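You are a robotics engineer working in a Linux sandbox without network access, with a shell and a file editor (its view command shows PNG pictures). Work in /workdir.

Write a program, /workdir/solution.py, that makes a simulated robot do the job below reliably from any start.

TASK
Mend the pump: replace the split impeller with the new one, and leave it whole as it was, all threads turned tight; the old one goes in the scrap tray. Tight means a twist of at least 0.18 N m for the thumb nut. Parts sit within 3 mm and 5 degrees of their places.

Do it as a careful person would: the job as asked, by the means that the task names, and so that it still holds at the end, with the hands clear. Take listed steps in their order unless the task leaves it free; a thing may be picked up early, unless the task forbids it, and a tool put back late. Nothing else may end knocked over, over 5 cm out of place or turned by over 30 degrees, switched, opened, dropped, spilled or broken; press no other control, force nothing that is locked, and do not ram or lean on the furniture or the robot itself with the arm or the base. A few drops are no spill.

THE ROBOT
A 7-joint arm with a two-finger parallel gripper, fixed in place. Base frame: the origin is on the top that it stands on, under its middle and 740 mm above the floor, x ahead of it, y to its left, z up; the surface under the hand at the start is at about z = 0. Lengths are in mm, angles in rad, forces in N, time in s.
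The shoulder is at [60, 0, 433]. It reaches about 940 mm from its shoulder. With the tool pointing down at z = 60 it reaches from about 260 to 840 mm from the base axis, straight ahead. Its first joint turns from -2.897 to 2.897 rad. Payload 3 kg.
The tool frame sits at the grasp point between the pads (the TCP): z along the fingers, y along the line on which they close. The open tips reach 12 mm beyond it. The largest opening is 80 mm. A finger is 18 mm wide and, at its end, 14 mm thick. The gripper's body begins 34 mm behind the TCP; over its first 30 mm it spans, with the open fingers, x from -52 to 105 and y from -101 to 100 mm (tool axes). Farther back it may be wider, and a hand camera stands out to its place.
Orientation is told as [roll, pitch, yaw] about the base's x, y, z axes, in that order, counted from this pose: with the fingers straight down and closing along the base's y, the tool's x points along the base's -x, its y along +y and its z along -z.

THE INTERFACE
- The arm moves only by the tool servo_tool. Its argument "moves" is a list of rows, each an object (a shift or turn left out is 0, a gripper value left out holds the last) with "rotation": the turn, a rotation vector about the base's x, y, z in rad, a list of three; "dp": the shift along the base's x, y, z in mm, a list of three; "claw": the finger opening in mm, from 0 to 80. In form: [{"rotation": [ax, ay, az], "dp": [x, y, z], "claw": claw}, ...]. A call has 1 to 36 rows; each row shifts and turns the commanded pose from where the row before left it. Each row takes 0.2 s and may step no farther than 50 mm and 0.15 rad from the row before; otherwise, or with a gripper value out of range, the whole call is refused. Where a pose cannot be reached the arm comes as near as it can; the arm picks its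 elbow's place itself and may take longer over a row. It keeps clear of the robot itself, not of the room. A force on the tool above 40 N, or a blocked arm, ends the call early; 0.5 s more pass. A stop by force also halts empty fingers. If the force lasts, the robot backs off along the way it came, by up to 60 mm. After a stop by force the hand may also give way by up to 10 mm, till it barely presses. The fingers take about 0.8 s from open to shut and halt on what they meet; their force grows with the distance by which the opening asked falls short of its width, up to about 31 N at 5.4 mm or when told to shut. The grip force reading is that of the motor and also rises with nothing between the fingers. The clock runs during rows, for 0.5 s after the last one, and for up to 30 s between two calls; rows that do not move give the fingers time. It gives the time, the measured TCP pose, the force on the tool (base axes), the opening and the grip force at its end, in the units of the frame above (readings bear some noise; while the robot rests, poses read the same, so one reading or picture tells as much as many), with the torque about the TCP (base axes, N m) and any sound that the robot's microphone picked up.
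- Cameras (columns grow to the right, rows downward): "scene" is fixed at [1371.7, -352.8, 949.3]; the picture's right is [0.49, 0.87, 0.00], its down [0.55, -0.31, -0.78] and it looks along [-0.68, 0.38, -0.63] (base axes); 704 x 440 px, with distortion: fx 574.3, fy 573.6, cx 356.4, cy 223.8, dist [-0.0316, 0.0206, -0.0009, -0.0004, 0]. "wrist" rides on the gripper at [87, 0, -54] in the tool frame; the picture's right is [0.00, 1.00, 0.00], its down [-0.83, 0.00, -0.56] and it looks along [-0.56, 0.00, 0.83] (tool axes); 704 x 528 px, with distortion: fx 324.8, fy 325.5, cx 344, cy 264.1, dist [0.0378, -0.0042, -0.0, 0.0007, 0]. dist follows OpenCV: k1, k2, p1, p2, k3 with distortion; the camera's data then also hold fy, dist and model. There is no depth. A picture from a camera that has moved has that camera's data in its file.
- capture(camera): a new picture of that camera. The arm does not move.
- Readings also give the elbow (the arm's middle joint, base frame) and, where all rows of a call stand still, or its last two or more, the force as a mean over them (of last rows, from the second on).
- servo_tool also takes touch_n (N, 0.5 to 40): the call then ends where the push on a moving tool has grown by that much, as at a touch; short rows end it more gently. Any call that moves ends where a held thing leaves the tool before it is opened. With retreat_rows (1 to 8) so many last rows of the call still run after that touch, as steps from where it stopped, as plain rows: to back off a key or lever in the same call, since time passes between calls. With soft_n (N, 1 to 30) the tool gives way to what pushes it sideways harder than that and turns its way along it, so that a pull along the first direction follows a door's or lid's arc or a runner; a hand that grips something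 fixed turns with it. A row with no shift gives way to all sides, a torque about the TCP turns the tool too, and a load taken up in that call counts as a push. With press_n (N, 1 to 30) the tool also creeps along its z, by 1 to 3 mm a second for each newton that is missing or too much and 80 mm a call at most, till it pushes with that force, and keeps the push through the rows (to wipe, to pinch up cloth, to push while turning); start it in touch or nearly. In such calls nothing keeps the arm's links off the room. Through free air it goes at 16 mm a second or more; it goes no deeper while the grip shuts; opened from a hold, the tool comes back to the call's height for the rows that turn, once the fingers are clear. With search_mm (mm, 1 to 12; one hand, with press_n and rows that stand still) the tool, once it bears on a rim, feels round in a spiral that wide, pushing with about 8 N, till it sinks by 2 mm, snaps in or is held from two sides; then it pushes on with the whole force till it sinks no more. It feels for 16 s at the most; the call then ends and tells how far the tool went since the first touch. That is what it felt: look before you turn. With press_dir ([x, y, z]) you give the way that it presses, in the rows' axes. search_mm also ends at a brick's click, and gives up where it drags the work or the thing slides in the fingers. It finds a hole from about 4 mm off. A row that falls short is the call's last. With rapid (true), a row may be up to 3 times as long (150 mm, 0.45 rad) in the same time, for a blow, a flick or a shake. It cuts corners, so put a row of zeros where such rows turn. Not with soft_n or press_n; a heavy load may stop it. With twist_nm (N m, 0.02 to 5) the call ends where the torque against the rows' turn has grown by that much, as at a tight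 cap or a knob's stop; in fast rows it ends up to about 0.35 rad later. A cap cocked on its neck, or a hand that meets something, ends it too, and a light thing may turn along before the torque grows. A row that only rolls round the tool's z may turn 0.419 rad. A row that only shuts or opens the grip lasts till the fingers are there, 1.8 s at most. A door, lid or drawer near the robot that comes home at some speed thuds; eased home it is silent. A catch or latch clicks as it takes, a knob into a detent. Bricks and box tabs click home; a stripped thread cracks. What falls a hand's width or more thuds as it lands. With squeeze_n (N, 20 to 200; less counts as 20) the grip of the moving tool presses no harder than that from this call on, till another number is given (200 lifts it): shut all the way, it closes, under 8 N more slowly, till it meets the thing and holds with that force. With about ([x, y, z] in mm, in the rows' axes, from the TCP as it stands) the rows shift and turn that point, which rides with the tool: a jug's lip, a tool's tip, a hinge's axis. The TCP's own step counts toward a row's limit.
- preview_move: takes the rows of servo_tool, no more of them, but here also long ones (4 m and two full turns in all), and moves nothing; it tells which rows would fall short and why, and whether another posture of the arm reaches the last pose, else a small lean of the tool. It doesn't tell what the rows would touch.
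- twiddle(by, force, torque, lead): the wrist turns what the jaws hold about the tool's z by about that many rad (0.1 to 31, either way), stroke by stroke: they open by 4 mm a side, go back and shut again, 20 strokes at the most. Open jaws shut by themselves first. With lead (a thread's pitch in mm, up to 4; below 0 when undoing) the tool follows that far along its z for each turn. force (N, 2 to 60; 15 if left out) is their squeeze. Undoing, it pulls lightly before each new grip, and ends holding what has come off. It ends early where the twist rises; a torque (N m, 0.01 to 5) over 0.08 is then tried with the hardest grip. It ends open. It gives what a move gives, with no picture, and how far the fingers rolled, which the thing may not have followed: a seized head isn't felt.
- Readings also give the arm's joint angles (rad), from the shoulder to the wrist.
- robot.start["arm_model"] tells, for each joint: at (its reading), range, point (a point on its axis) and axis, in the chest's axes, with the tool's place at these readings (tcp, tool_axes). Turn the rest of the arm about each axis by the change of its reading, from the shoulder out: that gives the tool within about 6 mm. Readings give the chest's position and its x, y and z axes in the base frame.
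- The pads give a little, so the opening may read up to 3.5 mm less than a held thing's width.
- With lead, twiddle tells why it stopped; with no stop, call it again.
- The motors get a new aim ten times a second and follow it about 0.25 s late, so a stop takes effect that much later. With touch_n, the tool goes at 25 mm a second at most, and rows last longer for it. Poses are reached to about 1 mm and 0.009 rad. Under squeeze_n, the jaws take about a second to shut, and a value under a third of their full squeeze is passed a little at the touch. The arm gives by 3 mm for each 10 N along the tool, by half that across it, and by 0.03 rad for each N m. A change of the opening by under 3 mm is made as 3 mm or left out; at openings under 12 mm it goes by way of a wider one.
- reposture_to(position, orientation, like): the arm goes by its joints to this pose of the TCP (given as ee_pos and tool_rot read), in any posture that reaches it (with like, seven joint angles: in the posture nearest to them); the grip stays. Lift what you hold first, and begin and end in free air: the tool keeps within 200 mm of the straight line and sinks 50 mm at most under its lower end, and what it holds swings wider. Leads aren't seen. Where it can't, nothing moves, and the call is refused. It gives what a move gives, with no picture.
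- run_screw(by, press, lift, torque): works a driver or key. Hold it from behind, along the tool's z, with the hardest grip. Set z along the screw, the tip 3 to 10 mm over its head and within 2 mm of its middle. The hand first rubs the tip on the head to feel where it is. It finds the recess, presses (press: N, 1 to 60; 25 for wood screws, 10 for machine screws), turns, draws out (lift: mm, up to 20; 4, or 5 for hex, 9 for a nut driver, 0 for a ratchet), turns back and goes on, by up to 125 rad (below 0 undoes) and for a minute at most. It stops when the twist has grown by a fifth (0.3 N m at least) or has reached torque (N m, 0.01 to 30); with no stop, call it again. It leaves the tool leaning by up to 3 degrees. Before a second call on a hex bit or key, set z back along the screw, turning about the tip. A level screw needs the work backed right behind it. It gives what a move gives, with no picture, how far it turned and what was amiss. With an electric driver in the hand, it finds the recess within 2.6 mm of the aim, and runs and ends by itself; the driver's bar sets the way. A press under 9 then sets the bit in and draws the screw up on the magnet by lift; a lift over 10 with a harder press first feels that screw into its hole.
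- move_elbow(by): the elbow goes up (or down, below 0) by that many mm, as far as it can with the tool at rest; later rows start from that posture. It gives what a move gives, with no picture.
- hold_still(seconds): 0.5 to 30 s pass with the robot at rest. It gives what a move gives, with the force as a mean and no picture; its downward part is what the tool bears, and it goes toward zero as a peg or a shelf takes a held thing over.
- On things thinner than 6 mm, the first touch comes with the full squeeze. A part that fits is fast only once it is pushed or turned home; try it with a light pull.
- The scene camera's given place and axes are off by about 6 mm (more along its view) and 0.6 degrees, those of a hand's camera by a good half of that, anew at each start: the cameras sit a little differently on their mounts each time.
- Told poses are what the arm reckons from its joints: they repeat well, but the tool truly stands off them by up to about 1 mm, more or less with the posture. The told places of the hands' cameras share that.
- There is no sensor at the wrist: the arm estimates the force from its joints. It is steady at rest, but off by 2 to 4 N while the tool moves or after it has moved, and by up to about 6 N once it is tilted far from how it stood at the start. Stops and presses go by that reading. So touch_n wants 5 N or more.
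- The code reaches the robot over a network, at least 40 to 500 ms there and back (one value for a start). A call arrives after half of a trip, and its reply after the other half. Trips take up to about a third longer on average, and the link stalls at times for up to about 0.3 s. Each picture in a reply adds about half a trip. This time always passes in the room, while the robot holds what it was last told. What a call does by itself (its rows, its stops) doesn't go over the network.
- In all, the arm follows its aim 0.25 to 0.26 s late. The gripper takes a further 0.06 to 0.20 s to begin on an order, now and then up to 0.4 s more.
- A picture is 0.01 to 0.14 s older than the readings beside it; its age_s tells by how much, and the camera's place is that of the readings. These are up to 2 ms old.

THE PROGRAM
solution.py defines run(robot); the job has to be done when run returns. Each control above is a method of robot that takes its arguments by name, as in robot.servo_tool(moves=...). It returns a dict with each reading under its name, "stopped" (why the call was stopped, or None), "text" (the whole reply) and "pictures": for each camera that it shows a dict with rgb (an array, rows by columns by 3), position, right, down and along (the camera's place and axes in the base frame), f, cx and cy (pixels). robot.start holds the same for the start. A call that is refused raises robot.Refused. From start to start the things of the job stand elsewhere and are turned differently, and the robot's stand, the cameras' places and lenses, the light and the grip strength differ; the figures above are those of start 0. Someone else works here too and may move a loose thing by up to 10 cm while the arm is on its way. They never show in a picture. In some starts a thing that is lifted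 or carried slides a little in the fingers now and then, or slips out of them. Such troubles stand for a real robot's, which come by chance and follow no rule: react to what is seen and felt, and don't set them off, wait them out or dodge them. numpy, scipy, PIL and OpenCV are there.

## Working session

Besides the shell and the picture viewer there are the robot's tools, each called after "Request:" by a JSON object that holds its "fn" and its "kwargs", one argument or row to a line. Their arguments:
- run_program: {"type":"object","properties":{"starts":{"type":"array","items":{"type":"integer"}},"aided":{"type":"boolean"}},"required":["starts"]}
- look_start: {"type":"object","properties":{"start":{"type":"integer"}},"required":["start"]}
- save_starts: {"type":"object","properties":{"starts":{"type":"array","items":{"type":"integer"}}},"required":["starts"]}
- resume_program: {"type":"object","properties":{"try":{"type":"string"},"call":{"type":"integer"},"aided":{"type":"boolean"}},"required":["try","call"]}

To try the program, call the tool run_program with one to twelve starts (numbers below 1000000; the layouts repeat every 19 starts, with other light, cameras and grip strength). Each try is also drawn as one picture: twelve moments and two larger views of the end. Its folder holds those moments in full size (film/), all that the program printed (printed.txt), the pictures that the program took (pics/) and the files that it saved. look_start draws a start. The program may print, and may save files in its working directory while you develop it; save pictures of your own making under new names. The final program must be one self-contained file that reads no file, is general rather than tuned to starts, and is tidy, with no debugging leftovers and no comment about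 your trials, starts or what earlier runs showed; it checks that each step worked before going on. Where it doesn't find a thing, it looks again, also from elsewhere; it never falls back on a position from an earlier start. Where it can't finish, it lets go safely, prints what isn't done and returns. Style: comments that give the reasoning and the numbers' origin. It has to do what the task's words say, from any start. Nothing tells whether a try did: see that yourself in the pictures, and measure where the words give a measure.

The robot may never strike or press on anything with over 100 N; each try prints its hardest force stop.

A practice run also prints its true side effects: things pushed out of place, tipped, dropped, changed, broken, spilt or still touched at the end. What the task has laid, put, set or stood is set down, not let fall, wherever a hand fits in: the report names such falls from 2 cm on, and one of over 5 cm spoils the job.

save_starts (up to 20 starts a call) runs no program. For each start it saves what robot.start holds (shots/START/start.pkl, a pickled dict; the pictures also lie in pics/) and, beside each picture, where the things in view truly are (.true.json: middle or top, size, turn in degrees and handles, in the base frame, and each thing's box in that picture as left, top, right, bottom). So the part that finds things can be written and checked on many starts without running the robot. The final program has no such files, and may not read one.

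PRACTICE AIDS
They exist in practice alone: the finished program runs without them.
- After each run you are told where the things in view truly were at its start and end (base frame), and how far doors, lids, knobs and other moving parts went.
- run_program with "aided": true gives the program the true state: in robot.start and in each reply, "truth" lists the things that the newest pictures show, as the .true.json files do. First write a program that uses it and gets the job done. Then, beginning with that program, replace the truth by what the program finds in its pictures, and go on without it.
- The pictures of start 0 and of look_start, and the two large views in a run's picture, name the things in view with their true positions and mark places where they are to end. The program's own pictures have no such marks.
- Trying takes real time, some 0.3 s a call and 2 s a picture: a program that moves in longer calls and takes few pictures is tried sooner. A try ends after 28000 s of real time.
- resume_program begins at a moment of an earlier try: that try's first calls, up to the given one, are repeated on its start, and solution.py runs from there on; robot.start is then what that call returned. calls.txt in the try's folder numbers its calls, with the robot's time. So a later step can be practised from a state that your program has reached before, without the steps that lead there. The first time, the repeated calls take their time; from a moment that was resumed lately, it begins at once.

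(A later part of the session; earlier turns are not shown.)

View /workdir/dev/m.png

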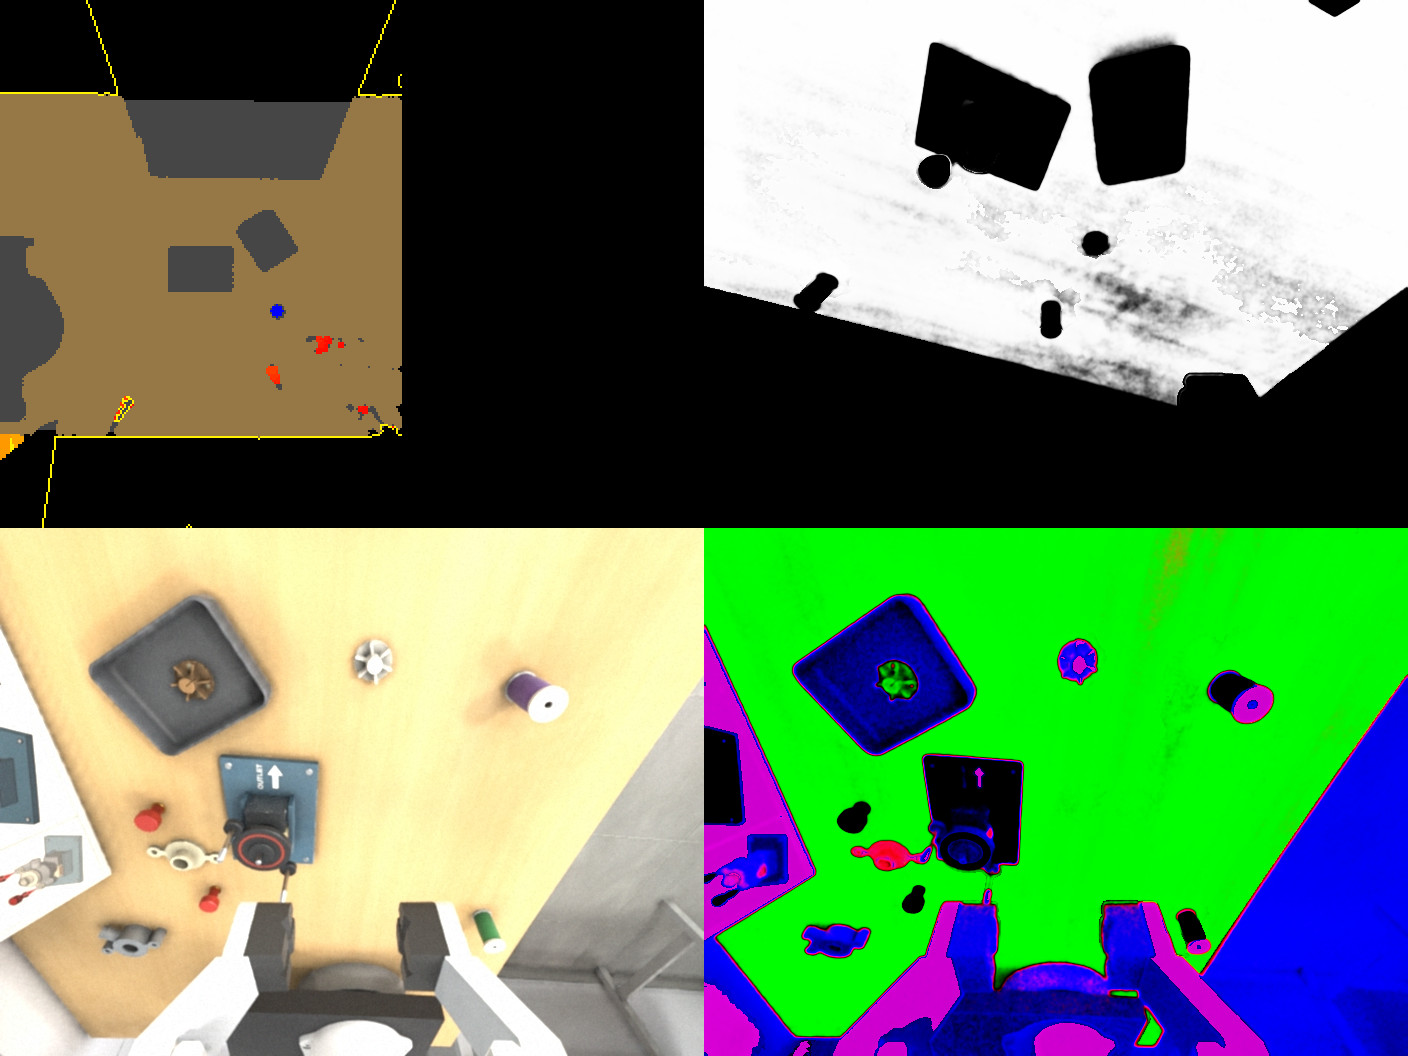

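```bash
cd /workdir && wc -l src/*.py && cat src/10_geometry.py src/20_parts.py
```

```text
  200 src/10_geometry.py
   88 src/20_parts.py
  289 src/30_vision.py
  176 src/40_arm.py
  349 src/50_bench.py
  451 src/60_job.py
   97 src/90_dev.py
 1650 total
from collections import namedtuple

import cv2
import numpy as np
from scipy import ndimage
from scipy.spatial.transform import Rotation

# --------------------------------------------------------------------------
# Poses are 4 x 4 matrices; lengths are in mm and angles in rad.
# --------------------------------------------------------------------------

DEG = np.pi / 180
FINGERS_DOWN = np.diag([-1.0, 1.0, -1.0, 1.0])  # the tool at roll = pitch = yaw = 0


def pose(position=(0, 0, 0), turn=(0, 0, 0)):
    """The pose with this origin and this rotation vector."""
    T = np.eye(4)
    T[:3, :3] = cv2.Rodrigues(np.array(turn, float))[0]
    T[:3, 3] = position
    return T


def upright(x=0.0, y=0.0, z=0.0, yaw=0.0):
    return pose((x, y, z), (0, 0, yaw))


def inverse(T):
    return np.linalg.inv(T)


def apply(T, points):
    return np.asarray(points, float) @ T[:3, :3].T + T[:3, 3]


def turn_of(T):
    return Rotation.from_matrix(T[:3, :3]).as_rotvec()


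def yaw_of(T):
    return np.arctan2(T[1, 0], T[0, 0])


def tilt_of(T):
    return np.arccos(np.clip(T[2, 2], -1, 1))


def lean_of(tool):
    """How far the fingers point away from straight down."""
    return tilt_of(tool @ FINGERS_DOWN)


def levelled(T):
    return upright(*T[:3, 3], yaw_of(T))


def wrap(angle, period=2 * np.pi):
    return (angle + period / 2) % period - period / 2


def shifted(T, shift):
    """T moved along the base's axes."""
    return pose(shift) @ T


def raised(T, by):
    return shifted(T, (0, 0, by))


def gap(A, B):
    """The distance between two poses' origins on the table's plane."""
    return np.hypot(*(A[:2, 3] - B[:2, 3]))


# --------------------------------------------------------------------------
# Shapes: every part is a few cylinders and boxes, plus lines on its faces.
# --------------------------------------------------------------------------

def circle(radius, z, x=0.0, y=0.0):
    """Points about 1.5 mm apart on a level circle, and their tangents."""
    a = np.linspace(0, 2 * np.pi, int(np.clip(4.1 * radius, 12, 100)), endpoint=False)
    c, s = np.cos(a), np.sin(a)
    return np.c_[x + radius * c, y + radius * s, z + 0 * a], np.c_[-s, c, 0 * a]


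def line(a, b):
    """Points about 1.5 mm apart on a line (40 at most), and their tangents."""
    a, b = np.array(a, float), np.array(b, float)
    length = np.linalg.norm(b - a)
    n = int(np.clip(length / 1.53, 1, 40))
    t = (np.arange(n) + 0.5) / n
    return a + np.outer(t, b - a), np.tile((b - a) / length, (n, 1))


def outline(corners, z):
    """The sides of a level polygon."""
    return [line((*a, z), (*b, z)) for a, b in zip(corners, corners[1:] + corners[:1])]


class Solid:
    """A box or a cylinder round its own z. `edges` names those that show in pictures:
    t(op), b(ottom), s(ides)."""

    def __init__(self, round_, frame, half, edges, colour):
        self.round, self.frame, self.half = round_, frame, np.array(half, float)
        self.edges, self.colour, self.back = edges, colour, inverse(frame)

    def curves(self, eye):
        """Its edges as seen from `eye`: (points, tangents) in the part's frame."""
        a, b, h = self.half
        ends = [z for key, z in (('t', h), ('b', -h)) if key in self.edges]
        if self.round:
            found = [circle(a, z) for z in ends]
            x, y, _ = apply(self.back, eye)
            spread = np.arccos(min(1.0, a / max(np.hypot(x, y), 1e-6)))
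            posts = [(a * np.cos(t), a * np.sin(t)) for t in np.arctan2(y, x) + np.array([-spread, spread])]
        else:
            posts = [(a, b), (-a, b), (-a, -b), (a, -b)]
            found = [side for z in ends for side in outline(posts, z)]
        if 's' in self.edges:
            found += [line((*post, -h), (*post, h)) for post in posts]
        return [(apply(self.frame, P), D @ self.frame[:3, :3].T) for P, D in found]

    def corners(self):
        """Points whose hull is the solid."""
        a = np.arange(16) * np.pi / 8
        ring = np.c_[np.cos(a), np.sin(a)] if self.round else [(1, 1), (-1, 1), (-1, -1), (1, -1)]
        return apply(self.frame, np.array([(x, y, z) for x, y in ring for z in (-1, 1)]) * self.half)

    def hides(self, eye, points):
        """Which points lie behind or inside it. It is shrunk a little, so as not to hide its own edges."""
        o, d = apply(self.back, eye), (points - eye) @ self.back[:3, :3].T + 1e-9
        half = self.half - 0.15
        t1, t2 = (-half - o) / d, (half - o) / d
        enter, leave = np.minimum(t1, t2), np.maximum(t1, t2)
        if self.round:
            a, b = (d[:, :2] ** 2).sum(1), d[:, :2] @ o[:2]
            root = np.sqrt(np.maximum(b * b - a * (o[:2] @ o[:2] - half[0] ** 2), 0))
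            enter[:, 0], leave[:, 0] = (-b - root) / a, (-b + root) / a
        return np.maximum(enter.max(1), 0) < np.minimum(leave.min(1), 1)

    def distance(self, points):
        """Signed distance of points in the part's frame from its surface."""
        q = np.abs(points @ self.back[:3, :3].T + self.back[:3, 3])
        if self.round:
            q[..., 0], q[..., 1] = np.hypot(q[..., 0], q[..., 1]), -1e6
        q -= self.half
        return np.linalg.norm(np.maximum(q, 0), axis=-1) + np.minimum(q.max(-1), 0)

    def skin(self, step):
        """Points about `step` apart on its surface, its edges included."""
        grid = np.stack(np.meshgrid(*[np.linspace(-1, 1, int(np.ceil(2 * h / step)) + 1) for h in self.half]), -1)
        P = grid.reshape(-1, 3)
        P = P[np.abs(P).max(1) > 0.999]
        if self.round:  # draw each square of the grid in to a circle
            P[:, :2] *= (np.abs(P[:, :2]).max(1) / np.maximum(np.hypot(P[:, 0], P[:, 1]), 1e-9))[:, None]
        return apply(self.frame, P * self.half)


def cylinder(radius, z0, z1, at=np.eye(4), edges='tbs', colour=None):
    return Solid(True, at @ upright(z=(z0 + z1) / 2), (radius, radius, (z1 - z0) / 2), edges, colour)


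def box(low, high, at=np.eye(4), edges='tbs', colour=None):
    low, high = np.array(low, float), np.array(high, float)
    return Solid(False, at @ pose((low + high) / 2), (high - low) / 2, edges, colour)


class Shape:
    def __init__(self, solids, marks=()):
        self.solids, self.marks = list(solids), list(marks)

    def at(self, T):
        return Shape([Solid(s.round, T @ s.frame, s.half, s.edges, s.colour) for s in self.solids],
                     [(apply(T, P), D @ T[:3, :3].T) for P, D in self.marks])

    def __add__(self, other):
        return Shape(self.solids + other.solids, self.marks + other.marks)

    def curves(self, eye):
        found = self.marks + [c for s in self.solids if s.edges for c in s.curves(eye)]
        return np.vstack([P for P, _ in found]), np.vstack([D for _, D in found])

    def corners(self):
        return np.vstack([s.corners() for s in self.solids])

    def hides(self, eye, points):
        hidden = np.zeros(len(points), bool)
        for s in self.solids:
            hidden |= s.hides(eye, points)
        return hidden

    def distance(self, points):
        return np.min([s.distance(points) for s in self.solids], axis=0)

    def skin(self, step):
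        return np.vstack([s.skin(step) for s in self.solids])


NOTHING = Shape([])


# --------------------------------------------------------------------------
# The things of the job. Sizes were measured on the parts in the hand camera.
# Each stands on z = 0 of its own frame; the pump's x points out of its outlet.
# --------------------------------------------------------------------------

# Colours are told against the table's, so that the light's colour and strength drop out:
# log(red / green), log(blue / green), log brightness; then how far hue and brightness stray in shade.
WOOD = (0.0, 0.0, 0.0, 0.11, 0.85)
RED = (0.8, 0.2, -0.7, 0.3, 1.2)
BLUE = (-0.41, 0.45, -0.65, 0.17, 0.9)
PALE = (-0.14, 0.27, -0.2, 0.11, 0.9)
GREY = (-0.18, 0.31, -0.45, 0.14, 0.85)
DARK = (-0.19, 0.34, -0.9, 0.12, 0.6)
CREAM = (-0.12, 0.17, -0.15, 0.08, 0.95)
BROWN = (0.078, -0.02, -0.95, 0.07, 1.1)  # only its redness tells it from wood in shade

STUDS = [upright(yaw=a) @ upright(40) for a in (45 * DEG, 225 * DEG)]
STUD_TIP = 114.5
PITCH = 1.0  # of the studs' right-hand thread
LEAD = PITCH / (2 * np.pi)  # a nut's travel for each rad
THREAD = 6.0  # a nut comes free of the thread so far above its seat


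def ears(height, colour):
    """The two bored ears by which the chamber and the cover sit on the studs."""
    return Shape([cylinder(9, 0, height, stud, colour=colour) for stud in STUDS]
                 + [box((-14, -4, 0), (-8.5, 4, height), stud, edges='') for stud in STUDS],
                 [circle(4.5, height, *stud[:2, 3]) for stud in STUDS])


def impeller(colour):
    return Shape([cylinder(18, 0, 3.1, edges='tb', colour=colour), cylinder(7, 1, 21.3, edges='s', colour=colour),
                  cylinder(6.3, 20, 22, edges='t')]
                 + [box((5, -1, 3.1), (18, 1, 13.4), upright(yaw=k * 60 * DEG)) for k in range(6)])


ARROW = [(44.9, -9.3), (63.2, -9.3), (63.2, -15.2), (76.5, -6.1), (63.2, 3.0), (63.2, -2.9), (44.9, -2.9)]
MOTOR = Shape(
    [box((-80, -55, 0), (80, 55, 9), edges='t', colour=BLUE),
     box((-37, -31, 8), (37, 31, 25), edges=''), box((-36, -25, 8), (34, 25, 63), edges=''),
     cylinder(32, 63, 70, edges='t'), cylinder(12.7, 70, 73, edges=''), cylinder(3, 73, 86.4, edges='t')]
    + [solid for stud in STUDS for solid in (cylinder(9, 63, 70.6, stud, edges='t'),
                                             cylinder(2.95, 70, 113, stud, edges='s'),
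                                             cylinder(2, 110, STUD_TIP, stud, edges='t'))],
    [circle(3.35, 11.7, x, y) for x in (-70, 70) for y in (-45, 45)]  # the plate's screws
    + [circle(22.2, 70.5), circle(24.6, 70.5)] + outline(ARROW, 9.1))  # the sealing ring, the arrow

OUTLET = pose((0, 0, 13.3), (0, 90 * DEG, 0))
CHAMBER = ears(26, GREY) + Shape(
    [cylinder(26, 0, 26, colour=GREY), cylinder(9.1, 20, 44.6, OUTLET, edges='s', colour=GREY),
     cylinder(9.7, 44.6, 49.4, OUTLET)], [circle(11.9, 26)])
COVER = ears(6, CREAM) + Shape(
    [cylinder(26, 0, 6, colour=CREAM), cylinder(13.1, 2, 17, edges='s', colour=CREAM),
     cylinder(13.85, 17, 19, edges='t'), cylinder(12.7, 17, 21, edges='t')], [circle(10, 21)])
NUT = Shape([cylinder(8.6, 0, 3.5, edges='tb'), cylinder(6.95, 1, 22, edges='s', colour=RED),
             cylinder(13.1, 21.2, 31.8, colour=RED)])
WHOLE_PUMP = (MOTOR + CHAMBER.at(upright(z=70)) + COVER.at(upright(z=96))
              + NUT.at(STUDS[0] @ upright(z=102)) + NUT.at(STUDS[1] @ upright(z=102)))

TRAY = Shape([box((-60, -45, 0), (60, 45, 4), edges='', colour=DARK)]
             + [box(low, high, upright(yaw=a), edges='', colour=DARK) for a in (0, np.pi)
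                for low, high in (((-58, 45, 0), (58, 49.5, 29.5)), ((60, -43, 0), (64.5, 43, 29.5)))],
             [line(*apply(upright(yaw=a), ends)) for a in (0, np.pi)  # the rim, without its round corners
              for ends in ([(-52, 50, 30), (52, 50, 30)], [(65, -37, 30), (65, 37, 30)])])
TRAY_FLOOR = 4.0

# The leaflet is an A3 card that leans back on a foot; its frame is at the middle of its lower edge.
LEAFLET_CARD = pose((0, 0, 1.5), (62 * DEG, 0, 0))
LEAFLET = Shape([box((-210, 0, -3), (210, 299, 0), LEAFLET_CARD, edges='t', colour=PALE),
                 box((-210, 5, 0), (210, 193, 3), edges='')])

# The robot's own plate overhangs the table; on it stand a post and the arm, which keeps clear of itself.
STAND = Shape([box((-215, -135, 0), (155, 225, 105)), cylinder(35, 105, 700, upright(-160, 165))])
ARM_FOOT = Shape([cylinder(95, 105, 520, upright(50))])


def fingers(opening, spare=0.0):
    """The two fingers in the tool's frame, `spare` larger than they are."""
    y = opening / 2
    return Shape([box(np.subtract(low, spare), np.add(high, spare), upright(yaw=a), edges='') for a in (0, np.pi)
                  for low, high in (((-9.5, y + 1, -11), (9.5, y + 15, 12)), ((-11, y + 4, -40), (11, y + 31, -11)))])


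# The rest of the hand, in the tool's frame: body, flange, camera, and the box opposite the camera.
PALM = Shape([box((-32, -102, -104), (32, 102, -35)), box((-44, -95, -150), (44, 95, -104)),
              box((30, -22, -88), (118, 22, -38)), box((-53, -20, -80), (-30, 20, -38))])
```

```bash
cd /workdir && cat src/30_vision.py src/40_arm.py
```

```text
# --------------------------------------------------------------------------
# Seeing
# --------------------------------------------------------------------------

TONE = np.float32([[1, -1, 0], [0, -1, 1], [1 / 3] * 3]).T  # from the logs of red, green and blue to a colour as told above


class View:
    """A picture with its camera's pose and lens. `hand` is what of the robot shows in it."""

    def __init__(self, picture, hand=NOTHING, mount=np.eye(4), wood=None):
        axes = np.array([picture[key] for key in ('right', 'down', 'along')]).T
        self.camera = pose(picture['position'], Rotation.from_matrix(axes).as_rotvec()) @ mount
        self.lens = np.array([[picture['f'], 0, picture['cx']], [0, picture['fy'], picture['cy']], [0, 0, 1]])
        self.distortion = np.array(picture['dist'], float)
        rgb = picture['rgb'].astype(np.float32)
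        self.size = np.array(rgb.shape[1::-1])
        self.image = cv2.GaussianBlur(rgb, (0, 0), 0.6)  # just enough to calm the grain
        self.hand, self.open = hand, ~self.silhouette(hand)
        smooth = cv2.GaussianBlur(rgb, (0, 0), 1.0)
        self.logs, self.burnt = np.log(smooth + 4), smooth > 248
        self.wood, self.likenesses = self.table_tone(wood), {}

    @property
    def eye(self):
        return self.camera[:3, 3]

    def table_tone(self, known):
        """The table is the yellowest large area within reach: start there and move to the nearest mode."""
        v, u = np.mgrid[0:self.size[1]:6, 0:self.size[0]:6].reshape(2, -1)
        near = np.linalg.norm(self.onto(np.c_[u, v], 0), axis=1) < 1000
        tones = self.logs[v, u][near & self.open[v, u] & ~self.burnt[v, u].any(1)] @ TONE
        mode = known
        if known is None:
            mode = np.median(tones[tones[:, 1] <= np.percentile(tones[:, 1], 25)], axis=0)
        for _ in range(4):
            alike = np.linalg.norm((tones - mode)[:, :2], axis=1) < 0.06
            if alike.sum() > 200:
                mode = np.median(tones[alike], axis=0)
        return mode.astype(np.float32)

    def project(self, points, camera=None):
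        q = apply(inverse(self.camera if camera is None else camera), points)
        x, y = (q[..., k] / np.maximum(q[..., 2], 1e-3) for k in (0, 1))
        k1, k2, p1, p2, k3 = self.distortion
        r = np.minimum(x * x + y * y, 3)  # the lens's polynomial holds only within the picture
        gain = 1 + r * (k1 + r * (k2 + r * k3)) + 2 * (p1 * y + p2 * x).clip(-0.1, 0.1)
        return np.stack([x * gain + p2 * r, y * gain + p1 * r], -1) * self.lens.diagonal()[:2] + self.lens[:2, 2]

    def onto(self, pixels, z):
        """Where the rays of these pixels meet the level plane at height z."""
        flat = cv2.undistortPoints(np.array(pixels, float).reshape(-1, 1, 2), self.lens, self.distortion)[:, 0]
        rays = np.c_[flat, np.ones(len(flat))] @ self.camera[:3, :3].T
        return self.eye + rays * ((z - self.eye[2]) / np.minimum(rays[:, 2:], -1e-3))

    def sample(self, image, points):
        """The image's values at these places; NaN for those out of view or behind the hand."""
        uv = self.project(points)
        u, v = np.moveaxis(np.rint(uv.clip(0, self.size - 1)).astype(int), -1, 0)
        return np.where(((uv >= 0) & (uv <= self.size - 1)).all(-1) & self.open[v, u], image[v, u], np.nan)

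    def silhouette(self, shape, rim=0):
        mask = np.zeros(self.size[::-1], np.uint8)
        for solid in shape.solids:
            corners = self.project(solid.corners()).clip(-5000, 5000)
            cv2.fillConvexPoly(mask, cv2.convexHull(np.rint(corners * 8).astype(np.int32)), 1, shift=3)
        return (cv2.dilate(mask, np.ones((2 * rim + 1, 2 * rim + 1))) if rim else mask) > 0

    def likeness(self, colour):
        """From 0 to 1, how near each pixel is to this colour. A burnt-out
        channel may really be up to a quarter brighter, if that suits the colour."""
        if colour not in self.likenesses:
            tone = self.wood + np.float32(colour[:3])
            levels = self.logs - np.float32([tone[0], 0, tone[1]])  # all three alike where the hue is right
            logs = self.logs + self.burnt * np.minimum(levels.max(2, keepdims=True) - levels, 0.22)
            off = np.square((logs @ TONE - tone) / np.float32(colour[3:4] + colour[3:]))
            self.likenesses[colour] = np.exp(-np.square(off.sum(2)))
        return self.likenesses[colour]

    def edges_near(self, pixels, normals, reach):
        """For each pixel: how far along its normal the likeliest edge within `reach` lies, and its contrast."""
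        steps = np.arange(-reach - 1, reach + 1.01, 0.5)
        profile = 0
        for side in (-1, 0, 1):  # averaged over three lines side by side
            at = (pixels + side * normals[:, ::-1] * (-1, 1))[:, None] + steps[:, None] * normals[:, None]
            profile = profile + cv2.remap(self.image, at.astype(np.float32), None, cv2.INTER_LINEAR) / 3
        slope = np.linalg.norm(profile[:, 2:] - profile[:, :-2], axis=2)
        before, here, after, steps = slope[:, :-2], slope[:, 1:-1], slope[:, 2:], steps[2:-2]
        merit = (here >= before) * (here >= after) * np.sqrt(here) * np.exp(-(steps / reach) ** 2)
        best = np.arange(len(pixels)), merit.argmax(1)
        a, b, c = before[best], here[best], after[best]
        return steps[best[1]] + 0.25 * (a - c) / np.minimum(a - 2 * b + c, -1e-6), b * (merit[best] > 0)

    def match_edges(self, shape, others, reach):
        """The shape's visible edge points, with their normals in the picture, their offsets to the
        picture's edges, and a weight from 0 (grain) to 1 (a clear edge)."""
        points, tangents = shape.curves(self.eye)
        pixels = self.project(points)
        along = self.project(points + 0.1 * tangents) - pixels
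        length = np.linalg.norm(along, axis=1)
        keep = ((pixels > 5) & (pixels < self.size - 6)).all(1) & (length > 0.3 * np.median(length))
        keep[keep] = ~(shape + others + self.hand).hides(self.eye, points[keep])
        if not keep.any():
            return np.zeros((0, 3)), np.zeros((0, 2)), np.zeros(0), np.zeros(0)
        normals = along[keep, ::-1] * (1, -1) / length[keep, None]
        offsets, contrast = self.edges_near(pixels[keep], normals, reach)
        return points[keep], normals, offsets, np.clip((contrast - 2.5) / 6, 0, 1)


def fit(shape, guess, spread, views, others=NOTHING, reaches=(8, 5, 3, 2, 1.5), axes=None, mount_spread=None):
    """Move a shape from `guess` till its edges lie on the pictures' edges.

    `spread` is how far off the guess may be: three shifts and three turns, along the base's axes or those
    of the pose `axes`. `reaches` is how many pixels each round looks for edges. With `mount_spread` the
    camera's seat on the hand is fitted as well. Returns the pose, the share of its edges that were
    found, and the seat's error."""
    axes = pose(guess[:3, 3]) if axes is None else axes
    sigma = np.r_[spread, [] if mount_spread is None else mount_spread]
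    x = np.zeros(len(sigma))  # the unknowns, in units of their spreads

    def state(x):
        step = np.r_[x * sigma, np.zeros(6)]
        return axes @ pose(step[:3], step[3:6]) @ inverse(axes) @ guess, pose(step[6:9], step[9:12])

    cameras = [view.camera for view in views]
    for reach in reaches:
        (T, mount), slopes, offsets, weights = state(x), [], [], []
        nearby = [state(x + 1e-3 * unit) for unit in np.eye(len(x))]
        for view, camera in zip(views, cameras):
            view.camera = camera @ mount
            points, normals, offset, weight = view.match_edges(shape.at(T), others, reach)
            own, pixels = apply(inverse(T), points), view.project(points)
            slopes.append(np.stack([((view.project(apply(U, own), camera @ m) - pixels) * normals).sum(1) / 1e-3
                                    for U, m in nearby], 1))
            offsets.append(offset)
            weights.append(weight)
            view.camera = camera
        J, offsets, weights = np.vstack(slopes), np.concatenate(offsets), np.concatenate(weights)
        step = np.zeros(len(x))
        for _ in range(6):  # reweighted least squares: edges of other things get little say
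            w = weights / (1 + (3 * (J @ step - offsets) / reach) ** 2) ** 2
            step = np.linalg.solve((J.T * w) @ J + np.eye(len(x)), (J.T * w) @ offsets - x)
        x += step
    T, mount = state(x)
    found = (weights * (np.abs(J @ step - offsets) < 0.9)).sum() / max(len(weights), 40)
    return T, found, mount


def colour_match(shape, views, others=NOTHING):
    """From 0 to 1, how well the visible faces have the shape's colours; each colour counts alike."""
    scores = []
    for colour in {solid.colour for solid in shape.solids} - {None}:
        points = Shape([solid for solid in shape.solids if solid.colour == colour]).skin(6)
        values = np.array([view.sample(view.likeness(colour), points) for view in views])
        values[np.array([(shape + others).hides(view.eye, points) for view in views])] = np.nan
        scores.append(np.nansum(values) / max(np.isfinite(values).sum(), 5))
    return np.prod(scores) ** (1 / len(scores))


def pump_guesses(views):
    """Poses at which the whole pump may stand, best first: wherever two red spots are as far apart as
    its two knobs. The leaflet shows such spots too, so each guess is rated by the pump's colours."""
    guesses = []
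    for view in views:
        _, _, stats, centres = cv2.connectedComponentsWithStats((view.likeness(RED) > 0.5).astype(np.uint8))
        spots = view.onto(centres, 124)[:, :2]  # the height of the red of a seated nut
        area = stats[:, 4] * (np.linalg.norm(view.onto(centres, 124) - view.eye, axis=1) / view.lens[0, 0]) ** 2
        spots = spots[(area > 150) & (area < 1500) & (np.linalg.norm(spots, axis=1) < 1000)]  # a nut shows 400 to 700 mm^2
        for a in spots:
            for b in spots:
                if abs(np.linalg.norm(a - b) - 80) < 16:
                    guesses.append(upright(*(a + b) / 2, yaw=np.arctan2(*(a - b)[::-1]) - 45 * DEG))
    rated = [(colour_match(WHOLE_PUMP.at(T), views), T) for T in guesses]
    return sorted(rated, key=lambda item: -item[0])


CELL = 5.0
PLAN = np.stack(np.meshgrid(*2 * [np.arange(-950, 951, CELL)], 0.0), -1)[:, :, 0]  # the table, as far as the arm reaches


def looks_of(colour, points, views, known):
    """Per view, how near each place looks to the colour; NaN where it is out of sight or behind a known thing."""
    return np.array([view.sample(np.where(view.silhouette(known, 3), np.nan, view.likeness(colour)), points)
                     for view in views])


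def bare_table(views):
    """The cells of PLAN that show wood from at least one side, and the whole top, which is their hull."""
    patches, _ = ndimage.label(ndimage.binary_opening((looks_of(WOOD, PLAN, views, NOTHING) > 0.5).any(0)))
    bare = patches == 1 + np.bincount(patches.ravel(), minlength=2)[1:].argmax()
    top = np.zeros(bare.shape, np.uint8)
    if bare.any():
        cv2.fillConvexPoly(top, cv2.convexHull(cv2.findNonZero(bare.astype(np.uint8))), 1)
    return bare, ndimage.binary_erosion(top, iterations=3)


def clutter(views, known):
    """Points on whatever else stands on the table. Each cell that never shows wood is built
    up as long as no view sees the table through it."""
    looks = looks_of(WOOD, PLAN, views, known)
    standing = ndimage.binary_opening((looks <= 0.5).any(0) & ~(looks > 0.5).any(0), np.ones((3, 3)))
    points = []
    for z in np.arange(15.0, 300, 15):
        below = standing.copy()
        standing[below] = ~(looks_of(WOOD, PLAN[below] + (0, 0, z), views, known) > 0.5).any(0)
        points.append(PLAN[below & ~ndimage.binary_erosion(standing, border_value=1)] + (0, 0, z))
    return np.vstack(points)


def find_leaflet(views, bare, top):
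    """The leaflet's pose, or None. Its lower edge has bare table before it and none behind it;
    its whole outline then has wood just outside and none just inside."""
    x, y = np.meshgrid(*2 * [np.arange(-43, 44) * CELL])
    guesses = []
    for yaw in np.arange(0, 360, 3) * DEG:
        u, v = np.abs(x * np.cos(yaw) + y * np.sin(yaw)), y * np.cos(yaw) - x * np.sin(yaw)
        strips = (bare, (u < 210) & (abs(v + 9) < 7)), (top & ~bare, (u < 210) & (abs(v - 13) < 11))
        score = sum(cv2.filter2D(np.float32(cells), -1, strip / strip.sum()) for cells, strip in strips)
        guesses.append((score.max(), upright(*PLAN[np.unravel_index(score.argmax(), score.shape)], yaw)))
    rims = [np.vstack([P[::4] for P, _ in outline([(-u, -v), (u, -v), (u, 299 + v), (-u, 299 + v)], 0)])
            for u, v in ((213, 3), (207, -3))]
    for _, T in sorted(guesses, key=lambda item: -item[0])[:10]:
        for steps in ((12, 3, 0.015), (3, 1.5, 0.004)):
            near = [T @ upright(u, v, 0, yaw) for u, v, yaw in np.mgrid[-8:9, -4:5, -3:4].reshape(3, -1).T * steps]
            outside, inside = (looks_of(WOOD, np.array([apply(U @ LEAFLET_CARD, rim) for U in near]), views, NOTHING)
                               for rim in rims)
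            T = near[np.nansum(outside - 2 * inside, axis=(0, 2)).argmax()]
        T, found, _ = fit(LEAFLET, T, (3, 3, 1, 0.01, 0.01, 0.01), views, reaches=(6, 6, 4, 3, 2))
        if found > 0.5 and colour_match(LEAFLET.at(T), views) > 0.4:
            return T
    return None


def slide_over(view, shape, evidence):
    """Slide the shape's outline over a picture of evidence for it. Returns how well it fills
    the best place near by (inside less around, up to 1), and by how many pixels it has to move."""
    inside = view.silhouette(shape).astype(np.uint8)
    u, v, w, h = cv2.boundingRect(inside)
    if w * h < 30:
        return 0.0, np.zeros(2)
    rim, play = 2 + (w + h) // 20, (w + h) // 5
    inside = np.pad(inside[v:v + h, u:u + w], rim)
    around = cv2.dilate(inside, np.ones((2 * rim + 1, 2 * rim + 1))) - inside
    window = cv2.warpAffine(evidence, np.float32([[1, 0, rim + play - u], [0, 1, rim + play - v]]),
                            (w + 2 * (rim + play), h + 2 * (rim + play)), flags=cv2.INTER_NEAREST, borderValue=np.nan)
    pattern = np.float32(inside / inside.sum() - around / around.sum())
    _, score, _, at = cv2.minMaxLoc(cv2.matchTemplate(np.nan_to_num(window, nan=0.4), pattern, cv2.TM_CCORR))
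    return score, np.subtract(at, play)


def meet(views, pixels, z, spread):
    """The point that these pixels show, if it lies within about `spread` of height z."""
    at, above = (np.array([view.onto(pixel, z + up)[0] for view, pixel in zip(views, pixels)]) for up in (0, 1))
    slope = above - at
    apart, spreading = at - at.mean(0), slope - slope.mean(0)
    rise = -(apart * spreading).sum() / ((spreading ** 2).sum() + (2 / spread) ** 2)  # a ray is good to 2 mm
    return (at + rise * slope).mean(0)


def outline_guesses(thing, lies, spread, area, views, known, blind):
    """Where in `area` a thing may be, if it has one of the poses `lies` but for a shift: (score, pose), best first.

    Its colour speaks for it; so, if less, does all that is neither wood nor a `known` thing; and what `blind`
    covers tells nothing. Blobs of its size are picked on the plan and then tried with its outline."""
    evidence = [np.maximum(view.likeness(thing.colour), 0.7 * (1 - view.likeness(WOOD)) * ~view.silhouette(known, 3))
                for view in views]
    for view, picture in zip(views, evidence):
        picture[view.silhouette(blind, 3) | ~view.open] = np.nan
    level = PLAN + (0, 0, apply(lies[0], thing.middle)[2])
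    looks = np.array([view.sample(picture, level) for view, picture in zip(views, evidence)])
    plan = np.nansum(looks, axis=0) / np.maximum(np.isfinite(looks).sum(0), 1)
    blobs = np.subtract(*(ndimage.gaussian_filter(plan, share * thing.radius / CELL) for share in (0.5, 1.1)))
    peaks = np.argwhere((blobs == ndimage.maximum_filter(blobs, 7)) & (blobs > 0.06) & area)
    guesses = []
    for cell in sorted(map(tuple, peaks), key=lambda cell: -blobs[cell])[:6]:
        square = level[cell] + np.mgrid[-1:2, -1:2, :1].reshape(3, -1).T * thing.radius
        shown = [np.isfinite(view.sample(picture, square)).sum() for view, picture in zip(views, evidence)]
        best = sorted((k for k in range(len(views)) if shown[k] >= max(shown) - 2),
                      key=lambda k: (-shown[k], np.linalg.norm(views[k].eye - level[cell])))[:3]
        for lie in lies:
            T = shifted(lie, PLAN[cell])
            shape, middle = thing.shape.at(T), apply(T, thing.middle)
            scores, moves = zip(*(slide_over(views[k], shape, evidence[k]) for k in best))
            if np.mean(scores) > 0.2:
                pixels = [views[k].project(middle) + move for k, move in zip(best, moves)]
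                guesses.append((np.mean(scores), shifted(T, meet([views[k] for k in best], pixels, middle[2], spread) - middle)))
    return sorted(guesses, key=lambda item: -item[0])


# --------------------------------------------------------------------------
# Moving
# --------------------------------------------------------------------------

class Trouble(Exception):
    """A step did not go as it should."""


SHOULDER = np.array([60.0, 0.0, 433.0])
# The hand's twist is its yaw against the direction in which the arm points. The last joint
# lets it go from -2.08 to 3.65 rad; 0.3 is kept free at each end for the elbow's wandering.
TWIST_MIDDLE, TWIST_SPAN = 0.785, 2.56
NEAR, FAR = 330.0, 720.0  # between these radii from the shoulder the hand can point down at any height used
HIGH = 380.0  # at this height of the TCP the hand clears everything, the 265 mm tall leaflet too
CRAMPED = -5.0  # the least clearance() that is taken where there is no better
STILL = {'dp': [0, 0, 0]}


def stance(tool):
    """A tool pose as (radius, direction, height, twist, lean about x, lean about y).
    Going evenly from one twist to another never leads through the last joint's stop."""
    x, y, _ = tool[:3, 3] - SHOULDER
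    lean = np.cross((0, 0, 1), -tool[:3, 2]) / np.sinc(lean_of(tool) / np.pi)
    direction = np.arctan2(y, x)
    twist = yaw_of(pose(turn=-lean) @ tool @ FINGERS_DOWN) - direction
    return np.array([np.hypot(x, y), direction, tool[2, 3], wrap(twist - TWIST_MIDDLE) + TWIST_MIDDLE, *lean[:2]])


def twist_of(tool):
    return stance(tool)[3]


def bearing(place):
    """The radius and direction of a place, seen from the shoulder."""
    return stance(pose(place) @ FINGERS_DOWN)[:2]


def tool_at(radius, direction, height, twist, lean_x=0.0, lean_y=0.0):
    at = SHOULDER[0] + radius * np.cos(direction), radius * np.sin(direction), height
    return pose(at, (lean_x, lean_y, 0)) @ upright(yaw=direction + twist) @ FINGERS_DOWN


def wrist_of(tool):
    """The wrist's middle: by the arm's model, 207 mm behind the TCP and 88 mm in toward the robot."""
    along = tool[:3, 2]
    outward = np.cross(along, np.cross((0, 0, 1), tool[:3, 3] - SHOULDER))
    return tool[:3, 3] - 207 * along - 88 * outward / np.linalg.norm(outward)


def within_reach(tool):
    """The arm's two long links hold the wrist from 212 to 719 mm off the shoulder.
    Leaning by more than 55 degrees would bring the wrist down on the table."""
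    return (lean_of(tool) < 55 * DEG and 200 < np.linalg.norm(wrist_of(tool) - SHOULDER) < 708
            and abs(twist_of(tool) - TWIST_MIDDLE) < TWIST_SPAN)


def kept_out(tool):
    """The pose, moved outward if need be till its wrist is 216 mm off the shoulder. To come nearer,
    the arm would swing its elbow far to one side, and from there it may not find its way on."""
    x, y, z = wrist_of(tool) - SHOULDER
    lack = np.sqrt(max(216 ** 2 - z ** 2, 0)) - np.hypot(x, y)
    return shifted(tool, np.array([x, y, 0]) * max(lack, 0) / np.hypot(x, y))


def rows_along(poses, stride=40.0, turn=0.14):
    """servo_tool's rows through these poses: at most `stride` mm and `turn` rad each."""
    rows = []
    for a, b in zip(poses, poses[1:]):
        shift, rotation = b[:3, 3] - a[:3, 3], turn_of(b @ inverse(a))
        n = max(1, int(np.ceil(max(np.linalg.norm(shift) / stride, np.linalg.norm(rotation) / turn))))
        rows += [{'dp': list(shift / n), 'rotation': list(rotation / n)}] * n
    return rows


def between(A, B):
    """Poses on the way from A to B, about one row apart. The way is straight, so that it stays over
    the table, but where it would come nearer to the shoulder than NEAR, it bends round."""
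    a, b = stance(A), stance(B)
    length = np.linalg.norm([b[0] - a[0], (b[1] - a[1]) * max(a[0], b[0]), b[2] - a[2]])
    turn = abs(b[1] + b[3] - a[1] - a[3]) + np.linalg.norm(b[4:] - a[4:])
    n = max(1, int(np.ceil(max(length / 38, turn / 0.135))))
    way = np.linspace(a, b, n + 1)[1:]
    x, y, _ = (np.linspace(A[:3, 3], B[:3, 3], n + 1)[1:] - SHOULDER).T
    way[:, 0] = np.maximum(np.hypot(x, y), np.minimum(way[:, 0], NEAR))
    if abs(b[1] - a[1]) < 2.6:  # else the straight line passes close by the robot, or behind it
        way[:, 1] = np.arctan2(y, x)
    return [kept_out(tool_at(*c)) for c in way]


def clearance(tool, opening, points, load=NOTHING):
    """How much room the hand has to these points and to the table, beyond what it should have: 1.5 mm for
    the fingers and their load, whose places are known well, and 9 mm for the body and the wrist (3 mm to
    the table, which is known exactly). What the fingers lack counts fourfold, so that -5 still means clear."""
    near = points[np.abs(points - tool[:3, 3]).max(1) < 330]
    own = np.vstack([apply(inverse(tool), near), [0, 0, 500]])
    own = own[(np.abs(own[:, :2]).max(1) < 150) & (own[:, 2] > -190)]
    tips, wrist = fingers(opening), wrist_of(tool)
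    low_tips, low_body = (apply(tool, shape.corners())[:, 2].min() for shape in (tips, PALM))
    fine = min((tips + load).distance(own).min(), low_tips, low_body - 1.5) - 1.5
    round_wrist = min(np.linalg.norm(near - wrist, axis=1).min(initial=500) - 100, wrist[2] - 65)
    return min(4 * fine, min(PALM.distance(own).min(), round_wrist) - 9)


class Arm:
    def __init__(self, robot):
        self.robot = robot
        self.read(robot.start)

    def read(self, reply):
        turn = Rotation.from_euler('xyz', reply['tool_rot']).as_rotvec()
        self.tool = pose(reply['ee_pos'], turn) @ FINGERS_DOWN
        self.opening, self.torque = reply['grip_width'], reply['moment'][2]

    def run(self, rows, **options):
        """Send rows, 36 a call. Returns why they were stopped, or None."""
        for k in range(0, len(rows), 36):
            try:
                reply = self.robot.servo_tool(moves=rows[k:k + 36], **options)
            except self.robot.Refused as refusal:
                raise Trouble(f'a move was refused ({refusal})')
            self.read(reply)
            if reply['stopped']:
                return reply['stopped']
        return None

    def can_reach(self, tool):
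        """within_reach() is only rough for a leaning hand, so then the robot is asked."""
        if lean_of(tool) < 0.3:
            return True
        above = raised(tool, 120)
        way = [self.tool] + between(self.tool, above)[2:-1:3] + [above, tool]
        return 'fall short' not in self.robot.preview_move(moves=rows_along(way, 1000, 3))['text']

    def follow(self, *legs, stride=40.0):
        """Go through free air along lists of poses, halting between them so that no corner is cut."""
        rows, last = [], self.tool
        for leg in filter(None, legs):
            rows += rows_along([last] + leg, stride) + [STILL]
            last = leg[-1]
        stopped = self.run(rows + [STILL])
        off = inverse(last) @ self.tool
        if stopped or np.linalg.norm(off[:3, 3]) > 20 or np.linalg.norm(turn_of(off)) > 0.15:
            raise Trouble(f'the arm did not get where it was sent ({stopped or "out of reach"})')

    def rise(self, by):
        self.follow(between(self.tool, raised(self.tool, by)))

    def trim(self, goal):
        """A short move that ends on the goal. The joints stick by up to 1 mm, so it is tried again."""
        for _ in range(3):
            self.follow([goal])
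            if np.linalg.norm(self.tool[:3, 3] - goal[:3, 3]) < 0.6:
                break

    def feel(self, goal, stride=2.5, touch=12):
        """Go slowly toward the goal, and stop at a touch. The force reading wanders by 4 N while the
        arm moves, so less than 10 N would stop it in mid-air. Returns how far it fell short along its way."""
        way = goal[:3, 3] - self.tool[:3, 3]
        self.run(rows_along([self.tool, goal], stride), touch_n=touch)
        return (goal[:3, 3] - self.tool[:3, 3]) @ way / max(np.linalg.norm(way), 1e-6)

    def idle_torque(self):
        """What the torque about the vertical reads with nothing on the hand: up to 0.15 N m either way."""
        return self.robot.hold_still(seconds=2)['moment'][2]

    def grip(self, opening):
        self.run([{'claw': opening}])

    def roll(self, angle, rise=0.0, first=(), step=0.4, **options):
        """After the rows `first`, turn the hand about the vertical. A row that only rolls may turn 0.419 rad."""
        n = max(1, int(np.ceil(abs(angle) / step)))
        stopped = self.run(list(first) + [{'rotation': [0, 0, angle / n], 'dp': [0, 0, rise / n]}] * n, **options)
        if stopped:
            raise Trouble(f'the hand was stopped in turning ({stopped})')
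```

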